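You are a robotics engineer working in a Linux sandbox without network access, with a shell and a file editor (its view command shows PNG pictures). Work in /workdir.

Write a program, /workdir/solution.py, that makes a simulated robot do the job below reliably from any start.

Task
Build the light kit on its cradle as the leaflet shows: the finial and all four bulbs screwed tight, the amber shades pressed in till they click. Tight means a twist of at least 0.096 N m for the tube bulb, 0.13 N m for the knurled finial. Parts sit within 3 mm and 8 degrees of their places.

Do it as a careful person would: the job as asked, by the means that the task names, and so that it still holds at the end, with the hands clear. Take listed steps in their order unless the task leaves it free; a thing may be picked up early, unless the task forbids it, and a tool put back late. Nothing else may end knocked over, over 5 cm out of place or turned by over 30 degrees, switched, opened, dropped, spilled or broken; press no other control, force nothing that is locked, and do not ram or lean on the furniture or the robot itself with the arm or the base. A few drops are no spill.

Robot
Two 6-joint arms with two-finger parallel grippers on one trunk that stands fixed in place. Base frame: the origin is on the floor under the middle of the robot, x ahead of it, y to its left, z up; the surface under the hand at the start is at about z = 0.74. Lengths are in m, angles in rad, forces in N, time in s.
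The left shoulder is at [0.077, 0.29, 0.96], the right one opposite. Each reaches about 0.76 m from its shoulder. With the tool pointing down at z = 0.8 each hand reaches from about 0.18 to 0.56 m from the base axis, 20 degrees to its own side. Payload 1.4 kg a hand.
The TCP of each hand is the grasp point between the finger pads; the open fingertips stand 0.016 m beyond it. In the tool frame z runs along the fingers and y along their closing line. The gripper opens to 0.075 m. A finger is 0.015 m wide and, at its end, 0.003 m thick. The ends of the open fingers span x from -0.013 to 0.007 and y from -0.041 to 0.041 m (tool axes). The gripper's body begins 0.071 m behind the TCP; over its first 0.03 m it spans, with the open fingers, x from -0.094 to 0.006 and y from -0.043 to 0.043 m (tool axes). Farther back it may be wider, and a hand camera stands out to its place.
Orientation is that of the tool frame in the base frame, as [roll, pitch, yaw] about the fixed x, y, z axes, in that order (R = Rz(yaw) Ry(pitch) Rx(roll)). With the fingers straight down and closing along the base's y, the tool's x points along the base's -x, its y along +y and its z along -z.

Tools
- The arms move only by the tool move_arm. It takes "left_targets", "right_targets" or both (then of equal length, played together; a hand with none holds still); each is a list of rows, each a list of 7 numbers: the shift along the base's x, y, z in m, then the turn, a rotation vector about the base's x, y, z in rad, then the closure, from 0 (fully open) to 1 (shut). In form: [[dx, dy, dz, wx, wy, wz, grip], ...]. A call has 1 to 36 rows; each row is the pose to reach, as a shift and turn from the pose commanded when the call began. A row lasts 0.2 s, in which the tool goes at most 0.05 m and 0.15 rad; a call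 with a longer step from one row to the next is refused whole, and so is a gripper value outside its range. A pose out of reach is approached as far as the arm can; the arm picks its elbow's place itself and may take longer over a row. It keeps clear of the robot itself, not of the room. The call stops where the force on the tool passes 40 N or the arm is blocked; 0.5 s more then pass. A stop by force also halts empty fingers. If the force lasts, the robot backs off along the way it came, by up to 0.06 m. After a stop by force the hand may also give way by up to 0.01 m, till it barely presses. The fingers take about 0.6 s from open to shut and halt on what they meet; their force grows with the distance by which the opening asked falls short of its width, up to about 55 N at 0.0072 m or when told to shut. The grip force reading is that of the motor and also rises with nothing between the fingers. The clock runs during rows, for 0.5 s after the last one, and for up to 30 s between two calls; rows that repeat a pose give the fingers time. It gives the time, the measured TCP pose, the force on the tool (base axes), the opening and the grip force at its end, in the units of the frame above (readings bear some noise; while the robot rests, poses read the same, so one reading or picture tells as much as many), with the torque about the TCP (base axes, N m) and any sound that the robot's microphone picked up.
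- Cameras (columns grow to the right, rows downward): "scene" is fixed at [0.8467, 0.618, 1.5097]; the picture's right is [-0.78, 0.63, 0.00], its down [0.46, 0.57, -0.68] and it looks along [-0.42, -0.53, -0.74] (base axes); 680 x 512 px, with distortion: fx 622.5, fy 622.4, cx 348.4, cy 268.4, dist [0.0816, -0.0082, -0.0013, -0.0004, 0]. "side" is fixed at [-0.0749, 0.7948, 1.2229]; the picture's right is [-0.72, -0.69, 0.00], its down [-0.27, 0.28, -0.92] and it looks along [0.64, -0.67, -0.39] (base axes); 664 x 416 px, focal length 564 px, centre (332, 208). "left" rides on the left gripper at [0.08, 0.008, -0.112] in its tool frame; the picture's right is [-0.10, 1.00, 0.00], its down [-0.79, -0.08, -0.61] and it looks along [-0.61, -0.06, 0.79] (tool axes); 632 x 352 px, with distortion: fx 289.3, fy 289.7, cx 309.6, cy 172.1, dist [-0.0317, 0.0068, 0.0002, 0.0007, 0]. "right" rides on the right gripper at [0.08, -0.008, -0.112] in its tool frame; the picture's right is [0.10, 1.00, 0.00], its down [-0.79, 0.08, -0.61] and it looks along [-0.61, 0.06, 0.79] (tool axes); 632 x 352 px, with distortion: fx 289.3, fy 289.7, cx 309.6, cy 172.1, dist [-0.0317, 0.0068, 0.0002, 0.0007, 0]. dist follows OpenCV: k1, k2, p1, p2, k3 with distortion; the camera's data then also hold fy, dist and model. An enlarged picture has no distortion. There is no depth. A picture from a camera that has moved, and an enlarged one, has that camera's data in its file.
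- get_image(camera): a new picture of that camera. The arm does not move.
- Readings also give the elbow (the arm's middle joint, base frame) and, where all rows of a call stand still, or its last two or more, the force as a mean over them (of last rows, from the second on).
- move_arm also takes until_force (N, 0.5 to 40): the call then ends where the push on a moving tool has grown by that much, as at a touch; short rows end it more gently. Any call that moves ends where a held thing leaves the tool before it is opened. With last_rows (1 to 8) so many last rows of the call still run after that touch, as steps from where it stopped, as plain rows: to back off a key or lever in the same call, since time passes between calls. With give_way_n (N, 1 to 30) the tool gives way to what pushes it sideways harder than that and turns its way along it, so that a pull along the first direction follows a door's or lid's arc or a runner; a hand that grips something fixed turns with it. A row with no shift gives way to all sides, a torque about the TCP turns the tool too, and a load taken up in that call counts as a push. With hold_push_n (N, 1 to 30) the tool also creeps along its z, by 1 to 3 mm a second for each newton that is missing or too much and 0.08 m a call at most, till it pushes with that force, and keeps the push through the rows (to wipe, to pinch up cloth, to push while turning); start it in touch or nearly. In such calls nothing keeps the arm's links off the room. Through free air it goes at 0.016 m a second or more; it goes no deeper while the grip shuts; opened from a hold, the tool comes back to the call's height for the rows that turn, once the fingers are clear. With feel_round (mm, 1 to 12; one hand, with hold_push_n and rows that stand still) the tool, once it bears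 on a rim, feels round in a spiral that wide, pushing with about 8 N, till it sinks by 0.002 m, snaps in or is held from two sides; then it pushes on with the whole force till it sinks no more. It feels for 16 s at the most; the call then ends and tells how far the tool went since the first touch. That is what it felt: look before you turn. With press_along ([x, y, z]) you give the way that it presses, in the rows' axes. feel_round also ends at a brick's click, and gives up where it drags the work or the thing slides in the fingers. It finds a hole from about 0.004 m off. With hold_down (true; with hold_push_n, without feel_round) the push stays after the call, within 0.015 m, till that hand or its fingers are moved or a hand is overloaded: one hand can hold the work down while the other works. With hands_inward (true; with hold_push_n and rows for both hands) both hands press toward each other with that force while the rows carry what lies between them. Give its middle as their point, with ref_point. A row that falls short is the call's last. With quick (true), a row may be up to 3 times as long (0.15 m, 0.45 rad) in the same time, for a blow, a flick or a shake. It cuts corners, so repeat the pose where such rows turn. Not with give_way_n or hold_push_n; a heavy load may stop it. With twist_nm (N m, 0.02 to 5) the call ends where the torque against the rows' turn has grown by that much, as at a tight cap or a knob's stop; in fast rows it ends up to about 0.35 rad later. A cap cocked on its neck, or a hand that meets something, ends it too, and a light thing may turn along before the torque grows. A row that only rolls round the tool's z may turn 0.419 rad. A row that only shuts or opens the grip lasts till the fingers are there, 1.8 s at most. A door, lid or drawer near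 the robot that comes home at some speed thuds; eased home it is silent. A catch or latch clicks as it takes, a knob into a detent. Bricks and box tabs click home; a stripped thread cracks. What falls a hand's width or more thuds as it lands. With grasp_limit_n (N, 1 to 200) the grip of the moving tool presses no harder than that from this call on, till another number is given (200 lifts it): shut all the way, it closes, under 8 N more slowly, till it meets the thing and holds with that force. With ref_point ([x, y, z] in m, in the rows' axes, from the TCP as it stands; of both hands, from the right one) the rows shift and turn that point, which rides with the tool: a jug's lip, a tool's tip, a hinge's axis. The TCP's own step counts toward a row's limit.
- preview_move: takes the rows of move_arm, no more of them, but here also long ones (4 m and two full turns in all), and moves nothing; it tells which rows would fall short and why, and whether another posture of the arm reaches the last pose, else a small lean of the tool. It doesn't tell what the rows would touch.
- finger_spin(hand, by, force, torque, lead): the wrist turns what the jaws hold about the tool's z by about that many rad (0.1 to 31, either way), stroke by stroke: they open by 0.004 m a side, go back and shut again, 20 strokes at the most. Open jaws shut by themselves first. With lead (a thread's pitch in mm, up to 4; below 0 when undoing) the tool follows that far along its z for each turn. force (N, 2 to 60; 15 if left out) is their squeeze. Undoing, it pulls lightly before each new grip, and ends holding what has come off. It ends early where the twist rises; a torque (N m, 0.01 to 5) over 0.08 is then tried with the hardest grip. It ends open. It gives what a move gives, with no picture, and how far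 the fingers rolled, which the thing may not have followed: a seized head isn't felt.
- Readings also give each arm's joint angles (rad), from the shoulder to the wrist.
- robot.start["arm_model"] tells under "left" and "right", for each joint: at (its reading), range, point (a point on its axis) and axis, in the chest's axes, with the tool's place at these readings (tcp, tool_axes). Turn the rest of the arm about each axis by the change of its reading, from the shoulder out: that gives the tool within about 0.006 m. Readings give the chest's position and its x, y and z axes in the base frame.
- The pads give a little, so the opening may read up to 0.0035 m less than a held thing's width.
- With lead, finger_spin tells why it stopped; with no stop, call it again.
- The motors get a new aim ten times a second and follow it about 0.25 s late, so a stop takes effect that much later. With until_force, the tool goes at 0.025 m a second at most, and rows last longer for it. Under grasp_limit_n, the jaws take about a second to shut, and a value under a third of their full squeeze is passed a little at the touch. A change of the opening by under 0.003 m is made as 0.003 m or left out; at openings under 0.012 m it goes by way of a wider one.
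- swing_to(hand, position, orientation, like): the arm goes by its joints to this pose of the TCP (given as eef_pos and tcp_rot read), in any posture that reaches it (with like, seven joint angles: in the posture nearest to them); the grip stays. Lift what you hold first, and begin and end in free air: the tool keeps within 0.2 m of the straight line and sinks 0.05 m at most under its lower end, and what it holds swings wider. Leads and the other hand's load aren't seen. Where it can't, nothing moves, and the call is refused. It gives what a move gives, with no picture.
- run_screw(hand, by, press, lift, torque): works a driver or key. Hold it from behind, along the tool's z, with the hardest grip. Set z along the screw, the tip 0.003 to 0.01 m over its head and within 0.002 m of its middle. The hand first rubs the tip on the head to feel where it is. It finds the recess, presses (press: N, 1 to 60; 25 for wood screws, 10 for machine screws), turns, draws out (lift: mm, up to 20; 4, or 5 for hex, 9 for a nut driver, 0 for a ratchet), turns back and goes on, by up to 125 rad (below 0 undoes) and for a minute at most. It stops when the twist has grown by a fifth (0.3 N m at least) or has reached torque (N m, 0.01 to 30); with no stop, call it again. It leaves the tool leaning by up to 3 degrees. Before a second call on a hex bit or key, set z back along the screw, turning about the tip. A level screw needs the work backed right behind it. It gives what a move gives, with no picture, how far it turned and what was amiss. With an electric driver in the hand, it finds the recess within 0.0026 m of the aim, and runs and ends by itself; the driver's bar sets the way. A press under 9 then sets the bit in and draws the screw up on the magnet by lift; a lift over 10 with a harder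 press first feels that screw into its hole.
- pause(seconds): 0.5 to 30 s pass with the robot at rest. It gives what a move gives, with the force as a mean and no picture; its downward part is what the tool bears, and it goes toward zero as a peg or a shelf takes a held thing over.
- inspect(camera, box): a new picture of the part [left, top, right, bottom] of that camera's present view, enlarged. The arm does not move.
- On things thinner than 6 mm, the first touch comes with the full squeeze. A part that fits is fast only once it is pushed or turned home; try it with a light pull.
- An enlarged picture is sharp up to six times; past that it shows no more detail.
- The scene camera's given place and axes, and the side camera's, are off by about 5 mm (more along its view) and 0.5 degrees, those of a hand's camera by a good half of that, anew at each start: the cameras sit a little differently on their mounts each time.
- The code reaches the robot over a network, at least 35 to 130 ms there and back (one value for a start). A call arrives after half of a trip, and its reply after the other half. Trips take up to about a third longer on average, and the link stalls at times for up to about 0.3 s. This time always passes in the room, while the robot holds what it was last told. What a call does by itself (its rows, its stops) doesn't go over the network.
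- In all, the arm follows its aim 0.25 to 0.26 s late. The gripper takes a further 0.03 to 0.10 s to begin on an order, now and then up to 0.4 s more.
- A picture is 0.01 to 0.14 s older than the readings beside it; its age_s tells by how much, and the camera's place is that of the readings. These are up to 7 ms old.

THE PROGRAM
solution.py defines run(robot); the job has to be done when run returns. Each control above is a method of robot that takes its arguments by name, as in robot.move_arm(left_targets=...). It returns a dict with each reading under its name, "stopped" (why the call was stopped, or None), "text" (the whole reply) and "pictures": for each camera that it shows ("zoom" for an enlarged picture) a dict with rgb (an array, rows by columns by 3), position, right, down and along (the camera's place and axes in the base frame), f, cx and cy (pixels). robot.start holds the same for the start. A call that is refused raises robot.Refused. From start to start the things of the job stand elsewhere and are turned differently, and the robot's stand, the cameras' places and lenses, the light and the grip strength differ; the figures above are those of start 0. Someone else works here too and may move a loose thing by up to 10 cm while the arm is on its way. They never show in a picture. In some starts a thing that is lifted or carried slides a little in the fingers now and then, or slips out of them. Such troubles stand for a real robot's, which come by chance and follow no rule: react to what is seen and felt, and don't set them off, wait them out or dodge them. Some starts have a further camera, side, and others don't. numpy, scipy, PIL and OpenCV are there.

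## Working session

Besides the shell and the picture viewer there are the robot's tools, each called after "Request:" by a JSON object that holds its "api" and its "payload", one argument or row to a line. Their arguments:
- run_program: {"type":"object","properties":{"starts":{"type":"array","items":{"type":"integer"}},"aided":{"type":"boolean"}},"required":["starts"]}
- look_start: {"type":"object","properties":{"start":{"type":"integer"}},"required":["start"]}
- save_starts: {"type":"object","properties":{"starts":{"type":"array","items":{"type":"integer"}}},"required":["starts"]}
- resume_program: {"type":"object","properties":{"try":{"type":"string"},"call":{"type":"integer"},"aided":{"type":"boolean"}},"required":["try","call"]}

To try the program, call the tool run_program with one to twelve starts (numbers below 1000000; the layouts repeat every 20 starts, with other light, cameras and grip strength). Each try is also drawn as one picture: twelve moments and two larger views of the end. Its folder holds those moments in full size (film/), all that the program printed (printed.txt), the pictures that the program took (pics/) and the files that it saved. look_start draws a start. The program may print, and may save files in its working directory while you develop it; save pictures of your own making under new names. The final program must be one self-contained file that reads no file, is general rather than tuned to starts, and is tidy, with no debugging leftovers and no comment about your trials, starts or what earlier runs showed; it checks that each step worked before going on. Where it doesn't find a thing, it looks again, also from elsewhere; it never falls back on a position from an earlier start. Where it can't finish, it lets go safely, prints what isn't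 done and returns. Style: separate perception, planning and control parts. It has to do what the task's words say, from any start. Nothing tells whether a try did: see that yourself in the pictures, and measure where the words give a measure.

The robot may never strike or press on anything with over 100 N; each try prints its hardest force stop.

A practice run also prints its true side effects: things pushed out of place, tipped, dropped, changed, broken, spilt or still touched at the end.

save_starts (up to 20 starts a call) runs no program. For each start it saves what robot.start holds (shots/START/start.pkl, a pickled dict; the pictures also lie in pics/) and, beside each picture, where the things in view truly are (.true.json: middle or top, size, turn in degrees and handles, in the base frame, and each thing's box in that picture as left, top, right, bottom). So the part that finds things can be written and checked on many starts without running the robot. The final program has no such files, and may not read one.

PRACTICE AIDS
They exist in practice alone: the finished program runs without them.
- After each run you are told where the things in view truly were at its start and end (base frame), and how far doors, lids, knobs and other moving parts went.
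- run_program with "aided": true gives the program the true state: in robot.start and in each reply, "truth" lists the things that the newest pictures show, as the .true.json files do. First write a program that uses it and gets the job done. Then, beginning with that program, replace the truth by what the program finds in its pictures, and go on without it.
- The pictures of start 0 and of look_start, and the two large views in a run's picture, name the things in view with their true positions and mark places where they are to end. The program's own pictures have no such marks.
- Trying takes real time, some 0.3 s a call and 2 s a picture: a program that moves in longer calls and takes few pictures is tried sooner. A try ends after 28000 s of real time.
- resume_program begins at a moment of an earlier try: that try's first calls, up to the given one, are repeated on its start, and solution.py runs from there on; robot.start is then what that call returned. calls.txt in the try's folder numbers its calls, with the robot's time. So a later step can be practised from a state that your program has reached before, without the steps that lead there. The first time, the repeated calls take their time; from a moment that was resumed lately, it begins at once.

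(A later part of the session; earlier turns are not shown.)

```bash
cd /workdir; cat dev/s4_belief.py
```

```text
# ============================================================================
# Perception: what the program believes about the kit, the parts and the arms
# ============================================================================
# All poses from here on are in the kit's frame, in which the board's top is z = 0.


def spread(shift_mm, turn_degrees):
    """Standard deviations of a pose; each argument is one number or three."""
    return np.r_[np.broadcast_to(shift_mm, 3) * MM, np.broadcast_to(turn_degrees, 3) * DEG]


class Belief:
    """The joint covariance of small corrections to a set of frames."""

    def __init__(self):
        self.frames, self.cov = [], np.zeros((0, 0))

    def enrol(self, frame, sigma):
        self.frames.append(frame)
        self.cov = block_diag(self.cov, np.diag(np.square(sigma)))
        return np.arange(len(self.cov) - len(sigma), len(self.cov))

    def fade(self, slot, sigma, kept=0.0):
        """Forgets all but the share `kept` of what is known about some corrections."""
        self.cov[slot] *= kept
        self.cov[:, slot] *= kept
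        self.loosen(slot, sigma * np.sqrt(1 - kept ** 2))

    def loosen(self, slot, sigma):
        self.cov[slot, slot] += np.square(sigma)

    def refresh(self):
        for frame in self.frames:
            frame.refresh()

    def correct(self, step):
        for frame in self.frames:
            frame.correct(step[frame.slot])
            frame.refresh()


class Frame:
    """An uncertain pose within a parent frame; its corrections turn it about the point `pivot`."""

    def __init__(self, belief, parent, local, sigma, pivot=(0, 0, 0)):
        self.belief, self.parent, self.local, self.pivot = belief, parent, local, pivot
        self.slot = belief.enrol(self, sigma)
        self.refresh()

    @property
    def above(self):
        return np.eye(4) if self.parent is None else self.parent.pose

    def refresh(self):
        self.pose = self.above @ self.local

    def correct(self, step):
        self.local = shifted(hinge(carry(self.local, self.pivot), step[3:]) @ self.local, step[:3])

    def own_twists(self):
        return twist_map(self.above[:3, :3], carry(self.pose, self.pivot))

    def twists(self):
        """How the frame moves with each of the belief's corrections."""
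        result = np.zeros((6, len(self.belief.cov))) if self.parent is None else self.parent.twists()
        result[:, self.slot] = self.own_twists()
        return result

    def put(self, at, sigma, parent=None, pivot=(0, 0, 0)):
        """Starts afresh from the pose `at`."""
        self.parent, self.pivot = parent, pivot
        self.local = inv(self.above) @ at
        self.belief.fade(self.slot, sigma)
        self.belief.refresh()


class Thing(Frame, Solid):
    """A solid whose pose is estimated. `support` is the share of its outline that the last look confirmed."""

    def __init__(self, belief, kind, at, sigma):
        Solid.__init__(self, kind, at)
        Frame.__init__(self, belief, None, at, sigma)
        self.support, self.mounted = np.nan, False


class BoardFrame(Frame, Board):
    """The board, which may lie a little off its usual place under the kit."""


class Joints(Frame):
    """The tool's pose as the motors read it, corrected for each joint's offset, sag, play and drift."""
    PLAY = 0.004
    DRIFT = np.array([1.0, 1.0, 1.0, 2.0, 2.0, 2.0]) * 0.001
    SAG = np.array([0, 0, 0, 0.012, 0.025, 0])

    def __init__(self, belief, parent, linkage):
        self.linkage, self.angles, self.slack = linkage, linkage.rest, np.zeros(6)
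        self.reading, self.terms = linkage.home, np.zeros((4, 6))
        self.terms[1] = self.SAG
        self.factors = np.array([np.ones(6), linkage.loads(self.angles), self.slack, np.ones(6)])
        sigma = np.r_[np.full(6, 0.025), 0.002 + self.SAG / 2, np.full(6, 0.002), self.DRIFT]
        super().__init__(belief, parent, linkage.home, sigma)

    @property
    def errors(self):
        return (self.factors * self.terms).sum(0)

    def read(self, angles, reading):
        travel, self.angles, self.reading = angles - self.angles, angles, reading
        self.slack = np.clip(self.slack + 2 * travel / self.PLAY, -1, 1)
        self.factors[1:3] = self.linkage.loads(angles), self.slack
        kept = 0.97 * np.exp(-np.abs(travel).sum())
        self.terms[3] *= kept
        self.belief.fade(self.slot[-6:], self.DRIFT, kept)
        self.belief.refresh()

    def refresh(self):
        true, self.points, self.axes = self.linkage.forward(self.angles + self.errors)
        self.local = true @ inv(self.linkage.forward(self.angles)[0]) @ self.reading
        super().refresh()

    def correct(self, step):
        self.terms += step.reshape(4, 6)

    def own_twists(self):
        screws = twist_map(self.above[:3, :3], self.above[:3, 3]) @ np.c_[np.cross(self.points, self.axes), self.axes].T
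        return np.hstack([screws * factor for factor in self.factors])


def read_tool(reply, name):
    return pose(Rotation.from_euler("xyz", reply[name + "_tcp_rot"]).as_matrix(), reply[name + "_eef_pos"])


class Arm:
    """Where an arm's fingers and its camera truly are."""

    def __init__(self, belief, base, name, start):
        chest = pose(nearest_rotation(np.array(start["chest axes"]).T), start["chest position"])
        self.name, self.linkage = name, Linkage(start["arm_model"][name], chest)
        self.given_mount = inv(read_tool(start, name)) @ View(start["pictures"][name]).pose
        self.foot = Frame(belief, base, np.eye(4), spread(5, 0.9), self.linkage.points[0])
        self.joints = Joints(belief, self.foot, self.linkage)
        self.tool = Frame(belief, self.joints, np.eye(4), spread(3, 2.5))
        self.camera = Frame(belief, self.tool, self.given_mount, spread(4, 0.3))
        self.read(start)

    def read(self, reply):
        self.opening = reply[self.name + "_grip_width"]
        self.joints.read(np.array(reply[self.name + "_joint angles"])[Linkage.JOINTS], read_tool(reply, self.name))

    def read_view(self, view):
        self.joints.read(self.joints.angles, view.pose @ inv(self.given_mount))

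    @property
    def shoulder(self):
        return carry(self.foot.pose, self.linkage.points[0])

    def angles_for(self, tools):
        """The joint readings at a stack of true tool poses, leaving out sag; and the elbow's bend."""
        angles, bend = self.linkage.inverse(inv(self.foot.pose) @ tools @ inv(self.tool.local))
        return angles - self.joints.terms[0], bend - self.joints.terms[0, 2]

    def commands_for(self, tools, forces):
        """The poses to command so that the soft arm stands at true tool poses while forces act on the tool."""
        offsets, sag = self.joints.terms[:2]
        commands = []
        for tool, force, angles in zip(tools, forces, self.angles_for(tools)[0]):
            give = sag * self.linkage.loads(angles) + \
                (sag + 1 / Linkage.STIFFNESS) * self.linkage.torques(angles, force @ self.foot.pose[:3, :3])
            error = self.linkage.forward(angles + offsets)[0] @ inv(self.linkage.forward(angles - give)[0])
            commands.append(inv(self.foot.pose @ error) @ tool @ inv(self.tool.local))
        return commands


@dataclass
class Sight:
    """A view, the frame of its camera, some bodies, and a function that predicts their outline in it."""
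    view: View
    camera: Frame
    bodies: list
    predict: callable


def match_outline(sight, cov, narrowing):
    """Finds the edges near one sight's outline.

    Gives, for each body seen: the body, its twists against the camera, the information
    matrix and vector about that twist, and how well each of its points was confirmed.
    """
    view = sight.view
    view.pose = sight.camera.pose
    outline = sight.predict(view)
    if not len(outline):
        return []
    pull = view.pull(outline.points, outline.normals)
    lever, f = np.c_[pull, np.cross(outline.points, pull)], view.f[0]
    twists = {k: sight.bodies[k].twists() - sight.camera.twists() for k in np.unique(outline.owner)}
    doubt = np.zeros(len(outline))
    for k, twist in twists.items():
        own = outline.owner == k
        doubt[own] = np.sqrt(((lever[own] @ (twist @ cov @ twist.T)) * lever[own]).sum(1))
    tolerance = 1 + 0.2 * MM * norm(pull)
    reach = np.maximum(np.minimum(3 * doubt, 0.048 * f) * narrowing, 2 * tolerance)
    offset, weight = find_edges(view, outline, np.minimum(reach, 16))
    confirmed = np.minimum(2 * weight, 1) * (np.abs(offset) < reach / 2)
    weight = 0.4 * weight * (reach <= 16) / (1 + (4 * offset / reach) ** 2)
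    matches = []
    for k, twist in twists.items():
        own = outline.owner == k
        weighted = lever[own].T * weight[own] * np.clip(5 * confirmed[own].mean() - 0.75, 0, 1)
        middle = outline.points[own].mean(0)
        misfit = twist_map(np.eye(3), middle) @ np.c_[np.diag(spread(0.12, 0.2)), np.r_[0.003 * (middle - view.eye), 0, 0, 0]]
        soften = np.linalg.inv(np.eye(6) + weighted @ lever[own] @ misfit @ misfit.T)
        matches.append((sight.bodies[k], twist, soften @ weighted @ lever[own], soften @ weighted @ offset[own],
                        confirmed[own]))
    return matches


def fit(belief, sights, rounds=8):
    """Corrects the belief till the outlines lie on the pictures' edges; tells how well each body was confirmed."""
    prior, total = np.linalg.inv(belief.cov), np.zeros(len(belief.cov))
    for narrowing in np.geomspace(1, 0.1, rounds):
        information, vector, confirmed = prior.copy(), -prior @ total, {}
        for sight in sights:
            for body, twist, matrix, pull, marks in match_outline(sight, belief.cov, narrowing):
                used = np.flatnonzero(twist.any(0))
                information[np.ix_(used, used)] += twist[:, used].T @ matrix @ twist[:, used]
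                vector += twist.T @ pull
                confirmed[body] = np.r_[confirmed.get(body, []), marks]
        step = np.linalg.solve(information, vector)
        belief.correct(step)
        total += step
    cov = np.linalg.inv(information)
    belief.cov = (cov + cov.T) / 2
    return confirmed


def snap(belief, sight):
    """Where the outline's place in the picture is too uncertain for `fit`, moves it as a whole onto the best edges.

    The sight's first body stands for all of them.
    """
    view = sight.view
    view.pose = sight.camera.pose
    outline = sight.predict(view)
    if len(outline) < 15:
        return
    point = outline.points[norm(outline.pixels - outline.pixels.mean(0)).argmin()]
    pull = view.pull(np.array([point, point]), np.eye(2))
    lever = np.c_[pull, np.cross(point, pull)] @ (sight.bodies[0].twists() - sight.camera.twists())
    doubt = lever @ belief.cov @ lever.T
    if np.trace(doubt) > 3 ** 2:
        belief.correct(belief.cov @ lever.T @ np.linalg.solve(doubt + np.eye(2), best_shift(view, outline, doubt)))


KIT = [("body", 0 * UP), ("stud", 0 * UP)] + [("socket", spot) for spot in SOCKET_SPOTS]


class Scene:
    """The kit, its parts and the two arms, kept up to date from readings and pictures."""
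    FIXED = spread(0.05, 0.05)
    AHEAD = np.array([0.5, 0, 0.74 - TABLE])    # the frame's origin in the base frame, till the kit is found

    def __init__(self, robot):
        self.robot, self.belief = robot, Belief()
        self.base = Frame(self.belief, None, pose(p=-self.AHEAD), self.FIXED)
        self.arms = {name: Arm(self.belief, self.base, name, robot.start) for name in ("left", "right")}
        self.board = BoardFrame(self.belief, None, np.eye(4), spread((0.5, 0.5, 0.05), (0.02, 0.02, 0.1)))
        self.things = []
        self.lost = []      # spots near which a part went missing

    def add(self, kind, at, sigma):
        self.things.append(Thing(self.belief, kind, at, sigma))
        return self.things[-1]

    def forget(self, part):
        if part in self.things:
            self.things.remove(part)
            self.lost.append(part.foot * (1, 1, 0))

    def attach(self, arm, part, height):
        """Lets a part ride with the fingers, which have centred it at some height above its foot."""
        local, pivot = inv(arm.tool.pose) @ part.pose, UP * height
        local = hinge(carry(local, pivot), between(local[:3, 2], unit(local[:3, 2] * (1, 0, 1)))) @ local
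        local = shifted(local, -carry(local, pivot) * (0, 1, 0))
        part.put(arm.tool.pose @ local, spread((0.7, 0.4, 0.7), (0.4, 1.5, 0.4)), arm.tool, pivot)

    def without(self, part):
        return [thing for thing in self.things if thing is not part]

    def missing(self):
        """The kinds of which not all parts are accounted for."""
        return [kind for kind, count in PARTS.items() if sum(thing.kind == kind for thing in self.things) < count]

    def read(self, reply):
        for arm in self.arms.values():
            arm.read(reply)

    def hidden(self, view, points):
        return np.any([hand_cover(arm.tool.pose, arm.opening)(view, points) for arm in self.arms.values()], 0)

    def picture(self, arm, box=None):
        reply = self.robot.get_image(camera=arm.name) if box is None else \
            self.robot.inspect(camera=arm.name, box=[int(side) for side in box])
        view = View(next(iter(reply["pictures"].values())))
        view.call = self.robot.calls  # DEV
        arm.read_view(view)
        view.pose = arm.camera.pose
        return view

    def close_up(self, arm, view, points):
        """An enlarged picture of the part of `view` that shows some points."""
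        pixels = view.project(points)
        half = np.clip((np.ptp(pixels, axis=0) / view.size).max() * 0.7, 0.1, 0.5) * view.size
        middle = np.clip((pixels.min(0) + pixels.max(0)) / 2, half, view.size - half)
        return self.picture(arm, np.r_[middle - half, middle + half])

    def sight(self, arm, view, bodies):
        return Sight(view, arm.camera, bodies,
                     lambda seen: predict_outline(seen, bodies, self.things, self.board, self.hidden))

    def rate(self, view, solid, motions, others):
        """How like a solid the view is after each of a stack of small motions."""
        outline = predict_outline(view, [solid], others + [solid], self.board, self.hidden, spacing=4.0)
        return likeness(view, outline, motions, max(1.5, 0.8 * MM * view.f[0] / norm(solid.middle - view.eye)))

    def track(self, view, part, motions):
        """Moves a part by the one of some motions that makes it clearly more like the view, if there is one."""
        travel = norm(carry(motions, part.points) - part.points).mean(1)
        scores = self.rate(view, part, motions, self.without(part)) - 2 * travel - 0.4 * norm(rotvec(motions[:, :3, :3]))
        DEV.sought(part, scores, travel < 1.5 * MM, motions)  # DEV
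        if scores.max() > 1.15 * scores[travel < 1.5 * MM].max(initial=0) + 0.08:
            part.put(motions[scores.argmax()] @ part.pose, spread(1.2, 1.5), part.parent, part.pivot)

    def align(self, arm, views, part=None):
        """Fits everything to some views that were taken from one place."""
        sights = [self.sight(arm, view, [self.board] + self.things) for view in views]
        confirmed = fit(self.belief, sights)
        for thing in self.things:
            marks = confirmed.get(thing, [])
            thing.support = np.mean(marks) if len(marks) >= 15 else np.nan
        DEV.looked(self, arm, sights, confirmed, part)  # DEV
        for view in views:
            view.pose = arm.camera.pose

    def in_view(self, view, solid, others):
        """The share of a solid's outline that a view can show."""
        whole = predict_outline(view, [solid], [solid], self.board, margin=-2000)
        return len(predict_outline(view, [solid], others + [solid], self.board, self.hidden)) / max(len(whole), 1)

    def look(self, arm, part=None, motions=None):
        """Fits everything to a new picture, and to an enlarged one of a part, which may have made one of `motions`."""
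        views = [self.picture(arm)]
        snap(self.belief, self.sight(arm, views[0], [self.board] + self.things))
        views[0].pose = arm.camera.pose
        if motions is not None:
            self.track(views[0], part, motions)
        if part is not None:
            views.append(self.close_up(arm, views[0], part.points))
        self.align(arm, views, part)
        return views[0]

    def audit(self, arm, view):
        """Forgets the loose things that the last look didn't confirm and an enlarged picture doesn't show either."""
        for thing in [t for t in self.things if t.support < 0.15 and not (t.mounted or t.parent)]:
            if self.in_view(view, thing, self.without(thing)) > 0.6:
                seen = self.close_up(arm, view, thing.points)
                score = self.rate(seen, thing, shifts_within(3 * MM, 0.5 * MM), self.without(thing)).max()
                DEV.say('audit', thing.kind, thing.foot * 1000, 'sup %.2f score %.2f' % (thing.support, score))  # DEV
                if score < 0.12:
                    self.forget(thing)

    def look_at_standing(self, arm, part):
        """Looks at a loose part, which may have been nudged; tells whether it is there."""
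        self.belief.loosen(part.slot, spread((0.5, 0.5, 0.1), 0.1))
        self.audit(arm, self.look(arm, part, shifts_within(8 * MM, MM)))
        return part in self.things and part.support > 0.2

    def look_at_mounted(self, arm, part):
        """Looks at a part on the kit, which may sit higher or lower than thought; tells whether it is there."""
        self.belief.loosen(part.slot, spread((0.1, 0.1, 0.5), 0.1))
        self.look(arm, part, pose(p=np.outer(np.arange(-8, 30, 0.5) * MM, UP)))
        return not part.support < 0.2

    def look_at_held(self, arm, part):
        """Looks at a part between the fingers, which may have slid or tipped there; tells whether it is there."""
        tool = arm.tool.pose
        self.belief.loosen(part.slot, spread((0.4, 0.1, 0.4), (0.1, 0.6, 0.1)))
        self.look(arm, part, np.array([hinge(tool[:3, 3], tool[:3, 1] * tilt * DEG) @ pose(p=-part.axis * slide * MM)
                                       for tilt in range(-18, 19, 2) for slide in range(-6, 33)]))
        return part.support > 0.25

    def look_at_fingers(self, arm):
        """Finds out more about where the hand's camera sits against its fingers."""
        view = self.picture(arm)
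        tips = carry(arm.tool.pose, np.array([(0, -45, 16), (0, 45, 16), (-35, 0, -24)]) * MM)
        sights = [Sight(seen, arm.camera, [arm.tool], lambda v: finger_outline(v, arm.tool.pose, arm.opening))
                  for seen in (view, self.close_up(arm, view, tips))]
        fit(self.belief, sights)

    def find_kit(self, arm):
        """Looks for the kit and, if it is in view, makes its frame that of the scene."""
        view = self.picture(arm)
        mask = open_parts(view, [], self.hidden)
        bodies, scores = scan(view, mask, mask, "body", [np.eye(4)], ((-0.25, -0.6), (0.3, 0.6)), lambda spots: 0)
        best, kit, shifts = 0, None, shifts_within(30 * MM, 3 * MM)
        for yaw in np.arange(-45, 45, 3) * DEG:
            guess = bodies[scores.argmax()] @ pose(turn(yaw * UP))
            solids = [Solid(kind, guess @ pose(p=spot)) for kind, spot in KIT]
            fits = likeness(view, predict_outline(view, solids, solids, Board(guess), spacing=6.0), shifts, 2.5, mask)
            if fits.max() > best:
                best, kit = fits.max(), shifts[fits.argmax()] @ guess
        DEV.say('kit', scores.max(), best, kit[:3, 3] + self.AHEAD, rotvec(kit[:3, :3]) / DEG)  # DEV
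        if best < 0.15:
            return False
        self.base.put(inv(kit) @ self.base.pose, spread((25, 25, 8), (0.3, 0.3, 4)), pivot=kit[:3, 3] + self.AHEAD)
        kit_things = [self.add(kind, pose(p=spot), self.FIXED) for kind, spot in KIT]
        for thing in kit_things:
            thing.mounted = True
        self.look(arm)
        self.look(arm, kit_things[0])
        if np.nanmean([0] + [thing.support for thing in kit_things]) > 0.3:
            return True
        self.things = []
        self.base.put(pose(p=-self.AHEAD), self.FIXED)
        return False

    @staticmethod
    def has_room(spot, radius, solids):
        """Whether a circle on the ground is free of the lower parts of some solids."""
        for solid in solids:
            rings = carry(solid.pose, np.outer(np.linspace(0, solid.shape.height, 5), UP))
            if (norm((rings - spot)[:, :2]) < radius + solid.shape.radius)[rings[:, 2] < 0.035].any():
                return False
        return True

    def confirm(self, arm, view, kind, spot):
        """Takes an enlarged picture of a spot; if a part of some kind stands there, adds it to the scene."""
        guess, shifts = Solid(kind, pose(p=spot)), shifts_within(4 * MM, 0.5 * MM)
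        seen = self.close_up(arm, view, guess.points)
        scores = self.rate(seen, guess, shifts, self.things)
        DEV.confirmed(seen, guess, shifts, scores)  # DEV
        if scores.max() < 0.15:
            return False
        at, known = shifts[scores.argmax()] @ guess.pose, list(self.things)
        if kind == "bulb" and self.has_room("holder", spot, 0):
            self.add("holder", at, spread((4, 4, 0.1), 0.1))
        part = self.add(kind, shifted(at, UP * 3 * MM * (len(self.things) > len(known))), spread((4, 4, 0.5), 0.1))
        self.align(arm, [seen], part)
        DEV.tell('   fitted', part)  # DEV
        if not part.support > 0.45:
            self.things = known
        return part in self.things

    def discover(self, arm, region):
        """Adds the missing parts that stand in the camera's view, within a rectangle."""
        view = self.look(arm)
        self.audit(arm, view)
        mask = open_parts(view, self.things, self.board, self.hidden)
        maps = {kind: scan(view, mask, kind, *region, self.board) for kind in self.missing()}
        refuted = 0
        while refuted < 6 and self.missing():
            kind = max(self.missing(), key=lambda k: maps[k][1].max())
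            spots, scores = maps[kind]
            spot = spots[scores.argmax()]
            if scores.max() < 0.1:
                break
            DEV.coarse = scores.max()  # DEV
            scores[norm(spots - spot) < 1.2 * SHAPES[kind].radius] = 0
            if not self.has_room(kind, spot, -3 * MM) or self.in_view(view, Solid(kind, pose(p=spot)), self.things) < 0.6:
                continue
            if self.confirm(arm, view, kind, spot):
                mask *= open_parts(view, self.things[-1:], self.board, self.hidden)
                for other, (places, ratings) in maps.items():
                    some = np.flatnonzero(ratings > 0.1)
                    u, v = np.clip(view.project(places[some] + UP * SHAPES[other].height / 2), 0, view.size - 1).astype(int).T
                    ratings[some] *= 0.3 + 0.7 * mask[v, u]
            else:
                refuted += 1
```

```bash
cd /workdir; cat dev/s5_plan.py
```

```text
# ============================================================================
# Planning
# ============================================================================


@dataclass
class Grip:
    """How a kind of part is held."""
    heights: tuple      # mm above its foot at which the pads may meet it, the best first
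    floor: float        # mm above its foot under which the fingers stay
    force: float        # N


GRIPS = dict(cap=Grip((5, 3), 1.5, 20), neck=Grip((13,), 3, 18), finial=Grip((9,), 1.5, 60), cup=Grip((8, 4.5), 1.5, 18),
             sleeve=Grip((24, 12), 16, 15), bulb=Grip((46, 58, 35), 25, 20), shade=Grip((78, 65), 30, 45))
FINGER_ROOM = 7 * MM
THREADS = dict(finial=(1.33 * MM, 0.13), bulb=(2.55 * MM, 0.096))     # pitch, and the twist in N m that is tight
ANGLES = np.arange(-180, 180, 5) * DEG


@dataclass(eq=False)
class Place:
    """Where a part belongs."""
    name: str
    kind: str
    home: np.ndarray        # the part's pose when it is home
    rest: float             # height at which its foot comes to rest, before it is screwed or pressed home
    entries: np.ndarray     # heights at which its foot has to go over or into something
    part: Thing = None      # the part that sits there

    @property
    def foot(self):
        return self.home[:3, 3]

    def at(self, height):
        return shifted(self.home, UP * (height - self.foot[2]))


def leaflet():
    """The places in the order in which they are filled; far sockets first, since the hand reaches over the near ones."""
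    centre = {"": 0 * UP}
    sockets = dict(zip(("far right ", "far left ", "near right ", "near left "), SOCKET_SPOTS))
    return [Place(name + kind, kind, pose(p=spot + UP * home * MM), rest * MM, np.array(entries) * MM)
            for kind, spots, home, rest, entries in (
                ("cap", centre, 52, 52, [97.5]), ("neck", centre, 66, 66, [97.5]), ("finial", centre, 88, 95.5, [97.5]),
                ("cup", sockets, 46, 46, [83.8]), ("sleeve", sockets, 48.2, 48.2, [83.8]),
                ("bulb", sockets, 69, 76.2, [83.8]), ("shade", sockets, 48, 49.2, [146, 59]))
            for name, spot in spots.items()]


def spare_place(kind, at):
    """A place on the board; a part that stands there may have to go onto its stand."""
    stand = SHAPES[STANDS[kind]].height if kind in STANDS and at[2, 2] > 0.9 else -1
    return Place("board", kind, at, at[2, 3], np.array([max(at[2, 3], stand)]))


@dataclass(frozen=True)
class Hold:
    """How the fingers hold a part: at a height above its foot, and leaning from its axis by an angle."""
    kind: str
    height: float
    lean: float

    def setback(self):
        """How far the TCP stays behind that point, so that the fingertips keep off what the part rests on."""
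        axes, shape = hand_axes(0, self.lean), SHAPES[self.kind]
        tips = np.array([(7, 0, 16), (-9, 0, 16)]) * MM @ axes.T
        rests = ((-UP, self.height - GRIPS[self.kind].floor * MM, 0.45), (UP, shape.height - self.height - 1.5 * MM, 0.6),
                 (np.array([np.sign(self.lean), 0, 0]), shape.radius - 1.5 * MM, 0.7))
        return max([0] + [((tips @ down).max() - room) / (down @ axes[:, 2])
                          for down, room, least in rests if down @ axes[:, 2] > least])

    def tool(self, at, spin):
        """The tool's pose about a part at a pose, turned by an angle, or each of several, round the part's axis."""
        axes = hand_axes(spin, self.lean)
        return at @ pose(axes, UP * self.height - axes[..., 2] * self.setback)

    def carrying(self, part, at, spin):
        """The tool's pose that brings the part between its fingers, as it is seen to sit there, to a pose."""
        axes = self.tool(at, spin)[:3, :3]
        axes = turn(between(axes @ part.local[:3, 2], at[:3, 2])) @ axes
        return pose(axes, at[:3, 3] - axes @ part.local[:3, 3])

    def rise(self, at):
        """How far over its grip the hand waits while it looks at a part at a pose."""
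        return Solid(self.kind, at).points[:, 2].max() - carry(at, UP * self.height)[2] + 30 * MM


def open_width(kind):
    return min(2 * (SHAPES[kind].radius + FINGER_ROOM), 0.075)


def wire_points(corners, spacing):
    """Points along the lines between all pairs of corners."""
    return np.vstack([np.linspace(a, b, 2 + int(norm(b - a) / spacing)) for a, b in itertools.combinations(corners, 2)])


def hand_points(opening):
    """Points that stand for the hand, its camera and the wrist, in tool axes."""
    fingers = [wire_points(on_finger(block, side, opening), spacing * MM)
               for block, spacing in zip(FINGER_BLOCKS, (6, 15)) for side in (-1, 1)]
    camera = np.array(list(itertools.product((66, 102), (-24, 24), (-134, -98)))) * MM
    stick = np.array(list(itertools.product((-10, 70), (-14, 14), (-108,)))) * MM
    rail = np.array(list(itertools.product((-80, 7), (-70, 70), (-70,)))) * MM
    return np.vstack(fingers + [wire_points(corners, 12 * MM) for corners in (camera, stick, rail)])


class Relief:
    """How high things stand over each spot of the table, with their sides pushed out by a margin."""
    CORNER, CELLS = np.array([-0.55, -0.85]), (900, 1700)

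    def __init__(self, solids, margin):
        x, y = (self.CORNER[k] + np.arange(self.CELLS[k]) * MM for k in (0, 1))
        self.top = np.full(self.CELLS, TABLE, np.float32)
        (near, right), (far, left) = BOARD.min(0) - margin, BOARD.max(0) + margin
        self.top[np.ix_((x > near) & (x < far), (y > right) & (y < left))] = 0
        self.top[:, (y < right - 0.04) | (y > left + 0.08)] = 0.04
        leaflet = x - (BOARD[:, 0].max() + 0.015 - margin)
        self.top = np.maximum(self.top, np.where(leaflet > 0, np.minimum(0.02 + 2.5 * leaflet, 0.3), TABLE)[:, None],
                              dtype=np.float32)
        discs = []
        for solid in solids:
            r, z = solid.shape.r, solid.shape.z
            share = np.linspace(0, len(r) - 1, 1 + (len(r) - 1) * (1 if solid.axis[2] > 0.99 else 6))
            for radius, height in zip(*(np.interp(share, np.arange(len(r)), values) for values in (r, z))):
                centre = solid.foot + solid.axis * height
                discs.append((centre[2] + radius * norm(solid.axis[:2]), *centre[:2], radius + margin))
        for top, *centre, radius in sorted(discs):
            cv2.circle(self.top, self.cell(np.array(centre))[::-1].tolist(), round(radius / MM), top, -1)

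    def cell(self, spots):
        return np.clip(np.round((spots - self.CORNER) / MM).astype(int), 0, np.array(self.CELLS) - 1)

    def headroom(self, tools, points):
        """How far each of a stack of tool poses could sink before one of its points met something."""
        placed = carry(tools, points)
        cell = self.cell(placed[..., :2])
        return (placed[..., 2] - self.top[cell[..., 0], cell[..., 1]]).min(-1)


def joint_room(arm, tools):
    """How far, in rad, the arm stays from its limits and from a stretched elbow at each of a stack of poses."""
    angles, bend = arm.angles_for(tools)
    low, high = arm.linkage.range.T
    return np.minimum(np.minimum(angles - low, high - angles).min(1), (bend - 0.4) / 2)


def within_limits(arm, tools):
    """A stack of poses, each turned about its TCP as far as is needed to keep the joints off their ends."""
    low, high = arm.linkage.range.T
    tools = np.array(tools)
    for _ in range(5):
        angles = arm.angles_for(tools)[0]
        excess = angles - np.clip(angles, low + 0.05, high - 0.05)
        for k in np.flatnonzero(excess.any(1)):
            axes = arm.linkage.forward(angles[k])[2] @ arm.foot.pose[:3, :3].T
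            tools[k] = moved(tools[k], np.r_[0, 0, 0, -0.6 * excess[k] @ axes])
    return tools


class Room:
    """Tells where a hand that is opened for some kind of part fits in between solids."""

    def __init__(self, kind, solids, margin):
        self.tight, self.wide = Relief(solids, margin), Relief(solids, 10 * MM)
        self.points = hand_points(open_width(kind))
        self.bulk = self.points[self.points[:, 2] < -0.045]

    def costs(self, tools):
        """For a stack of tool poses: from 0 (plenty of room) to 1 (hardly any); inf where the hand doesn't fit."""
        costs = np.where(self.tight.headroom(tools, self.bulk) > 4 * MM, 0.0, np.inf)
        tools, ok = tools[costs == 0], costs == 0
        costs[ok] = np.where(self.tight.headroom(tools, self.points) > 0.5 * MM,
                             np.clip(1 - self.wide.headroom(tools, self.bulk) / (10 * MM), 0, 1), np.inf)
        return costs


class Site:
    """A pose in which a part is taken or set down; `rise` is how far the hand has to go up to get clear of it."""

    def __init__(self, at, room, rise=None):
        self.at, self.room, self.rise, self.known = at, room, rise, {}

    def costs(self, arm, hold):
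        """What it costs to work here with each of ANGLES as the spin; inf where it can't be done."""
        if (arm, hold) not in self.known:
            self.known[arm, hold] = costs = np.full(len(ANGLES), np.inf)
            tools = hold.tool(self.at, ANGLES)
            ok = np.flatnonzero((tools[:, 2, 2] < -np.cos(56 * DEG)) & (np.abs(tools[:, 2, 1]) < 0.3))
            if len(ok):
                costs[ok] = self.strain(arm, tools[ok], self.rise or hold.rise(self.at))
                costs[costs < np.inf] += self.room.costs(tools[costs < np.inf])
        return self.known[arm, hold]

    @staticmethod
    def strain(arm, tools, rise):
        """How awkward each of a stack of tool poses is for an arm."""
        room = np.minimum(joint_room(arm, tools), joint_room(arm, shifted(tools, UP * rise)))
        outward = tools[:, :3, 3] - arm.shoulder
        return np.where(room > 0.08, 5 * np.maximum(0.25 - room, 0) + 0.75 * np.arccos(np.clip(-tools[:, 2, 2], 0, 1)) ** 2
                        + 10 * tools[:, 2, 1] ** 2 + 0.3 * (yaw_of(tools) - np.arctan2(outward[:, 1], outward[:, 0])) ** 2,
                        np.inf)


def widest_sweep(costs):
    """The ends of the longest run of spins that can all be used."""
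    runs = [list(run) for usable, run in itertools.groupby(range(len(ANGLES)), lambda k: costs[k] < np.inf) if usable]
    run = max(runs, key=len)
    return ANGLES[run[0]], ANGLES[run[-1]]


@dataclass
class Transfer:
    """How one arm takes a part and sets it down."""
    cost: float
    arm: Arm
    hold: Hold
    take_spin: float
    put_spin: float
    sweep: tuple


@functools.cache
def holds_for(kind):
    """The ways to hold a kind of part, each with its cost."""
    holds = {Hold(kind, height * MM, lean): 0.5 * rank + 0.5 * (lean < -DEG)
             for rank, height in enumerate(GRIPS[kind].heights) for lean in ANGLES}
    return {hold: cost for hold, cost in holds.items() if hold.setback < 14.5 * MM}


def plan_transfers(arms, kind, source, target, screwed=False):
    """All the ways in which some arms can bring a part from one site to another."""
    tilts = [np.arccos(np.clip(site.at[2, 2], -1, 1)) for site in (source, target)]
    plans = []
    for arm, (hold, cost) in itertools.product(arms, holds_for(kind).items()):
        if max(abs(abs(hold.lean) - tilt) for tilt in tilts) > 56 * DEG:
            continue
        if (put := target.costs(arm, hold)).min() < np.inf and (take := source.costs(arm, hold)).min() < np.inf:
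            sweep = widest_sweep(put)
            if not screwed or np.ptp(sweep) > 33 * DEG:
                cost += take.min() + put.min() + (1.5 / np.ptp(sweep) if screwed else 0)
                plans.append(Transfer(cost, arm, hold, ANGLES[take.argmin()], ANGLES[put.argmin()], sweep))
    return plans


def spare_poses(scene, part, lying):
    """Poses in which a part could be left on the board, those between the arms first."""
    shape, others = part.shape, scene.without(part)
    midway = np.mean([arm.shoulder for arm in scene.arms.values()], 0) + (0.38, 0, 0)
    if part.kind == "bulb" and not lying:
        spots = [thing.foot + UP * HOLDER_FLOOR for thing in others if thing.kind == "holder"]
        spots = [spot for spot in spots if scene.has_room(spot, 0.016, [t for t in others if t.kind != "holder"])]
    else:
        radius = part.bound if lying else shape.radius
        spots = grid(BOARD.min(0) + max(radius, 0.03), BOARD.max(0) - max(radius, 0.03), 0.02 if lying else 0.015)
        spots = [spot for spot in spots if scene.has_room(spot, radius + 0.014, others)]
    spots = sorted(spots, key=lambda spot: norm(spot - midway))[:80]
    if lying:
        return [shape.resting(spot, np.pi / 2, direction) for spot in spots for direction in ANGLES[::6]]
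    return [pose(p=spot) for spot in spots]


def plan_supply(scene, place, active, margin):
    """Which loose part to bring where next to fill a place: the part, the place it goes to, and the transfer; or None.

    A part that can't be brought there in one go is stood on the board first, or laid there the right way round.
    """
    kind, arms, screwed = place.kind, list(scene.arms.values()), place.kind in THREADS
    parts = [thing for thing in scene.things if thing.kind == kind and not thing.mounted]
    parts = [part for part in parts if norm((part.foot - place.foot)[:2]) < 0.03] or parts
    sources = {part: Site(part.pose, Room(kind, scene.without(part), margin)) for part in parts}
    room = sources[parts[0]].room if len(parts) == 1 else Room(kind, scene.things, margin)
    target = Site(place.at(place.rest), room, place.entries[0] - place.rest + 0.03)
    options = [(plan.cost + 0.3 * (plan.arm is not active) - 3 * norm(part.foot - plan.arm.shoulder), part, place, plan)
               for part in parts for plan in plan_transfers(arms, kind, sources[part], target, screwed)]
    for part in parts:
        if options or all(sources[part].costs(arm, hold).min() == np.inf for arm in arms for hold in holds_for(kind)):
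            continue
        stages = {target: 0.0}
        for lying in (False, True):
            onward = dict(list(stages.items())[:7])
            for at in [] if options else spare_poses(scene, part, lying):
                spare = Site(at, sources[part].room)
                rest = [plan.cost + cost for site, cost in onward.items()
                        for plan in plan_transfers(arms, kind, spare, site, screwed and site is target)]
                if rest:
                    stages[spare] = min(rest) + 1
                    options += [(plan.cost + min(rest), part, spare_place(kind, at), plan)
                                for plan in plan_transfers(arms, kind, sources[part], spare)]
                if len({id(option[2].home) for option in options}) >= 8:
                    break
    return min(options, key=lambda option: option[0])[1:] if options else None


def plan_work(scene, place, active, margin):
    """The best way to grip the part at a place in order to screw or press it home, or None."""
    at, room = place.at(place.part.foot[2]), Room(place.kind, scene.without(place.part), margin)
    plans = plan_transfers(scene.arms.values(), place.kind, Site(at, room), Site(at, room, 0.01), place.kind in THREADS)
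    return min(plans, key=lambda plan: plan.cost + (plan.arm is not active), default=None)


def yaw_of(tool):
    return np.arctan2(-tool[..., 0, 1], tool[..., 1, 1])


def blend(start, goal, shares):
    """Poses between two others; the yaw never passes through the backward direction."""
    yaws = yaw_of(start), yaw_of(goal)
    a, b = (turn(-yaw * UP) @ T[:3, :3] for yaw, T in zip(yaws, (start, goal)))
    shares = np.asarray(shares)[:, None]
    axes = turn((yaws[0] + shares * (yaws[1] - yaws[0])) * UP) @ turn(shares * rotvec(b @ a.T)) @ a
    return pose(axes, start[:3, 3] + shares * (goal[:3, 3] - start[:3, 3]))


def plan_route(start, goal, points, relief):
    """Poses that lead straight up from `start`, in a low arch over a relief, and straight down to `goal`."""
    shares = np.linspace(0, 1, 60)
    route = blend(start, goal, shares)
    needed = route[:, 2, 3] + np.maximum(25 * MM - relief.headroom(route, points), 0)
    corners = np.vstack([np.c_[shares, needed], (0.5, -10)])
    arch = np.sort(ConvexHull(corners).vertices)[:-1]
    route[:, 2, 3] = np.interp(shares, *corners[arch].T)
    return np.concatenate([[start], route, [goal]])


def pace(route, speed, turning):
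    """Poses along a route, one for each row: at most `speed` m and `turning` rad apart, slower at its ends."""
    steps = np.array([gap(a, b) for a, b in zip(route, route[1:])])
    clock = np.r_[0, np.cumsum(np.maximum(norm(steps[:, :3]) / speed, norm(steps[:, 3:]) / turning) + 1e-9)]
    rows = np.arange(int(np.ceil(clock[-1] + 1.5 * min(clock[-1] / 2, 1) ** 2)))
    pushes = np.minimum(np.minimum(rows + 1.5, rows[::-1] + 1.5) / 3, 1)
    times = np.cumsum(pushes) / pushes.sum() * clock[-1]
    index = np.minimum(np.searchsorted(clock, times) - 1, len(steps) - 1)
    return np.array([moved(route[k], steps[k] * (t - clock[k]) / (clock[k + 1] - clock[k])) for k, t in zip(index, times)])


def viewpoint(arm, spot, swing=0.0):
    """A pose, high over everything, from which the hand's camera sees a spot on the ground; or None."""
    outward = spot - arm.shoulder
    for back, lean in itertools.product((0, 0.05, 0.1, 0.2), np.arange(0, 26, 5) * DEG):
        axes = hand_axes(np.arctan2(outward[1], outward[0]) + swing, lean)
        place = spot - axes @ (-0.07, 0, 0.22) - back * unit(outward * (1, 1, 0))
        tool = pose(axes, np.r_[place[:2], 0.21])
        if joint_room(arm, tool[None])[0] > 0.1:
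            return tool
    return None
```

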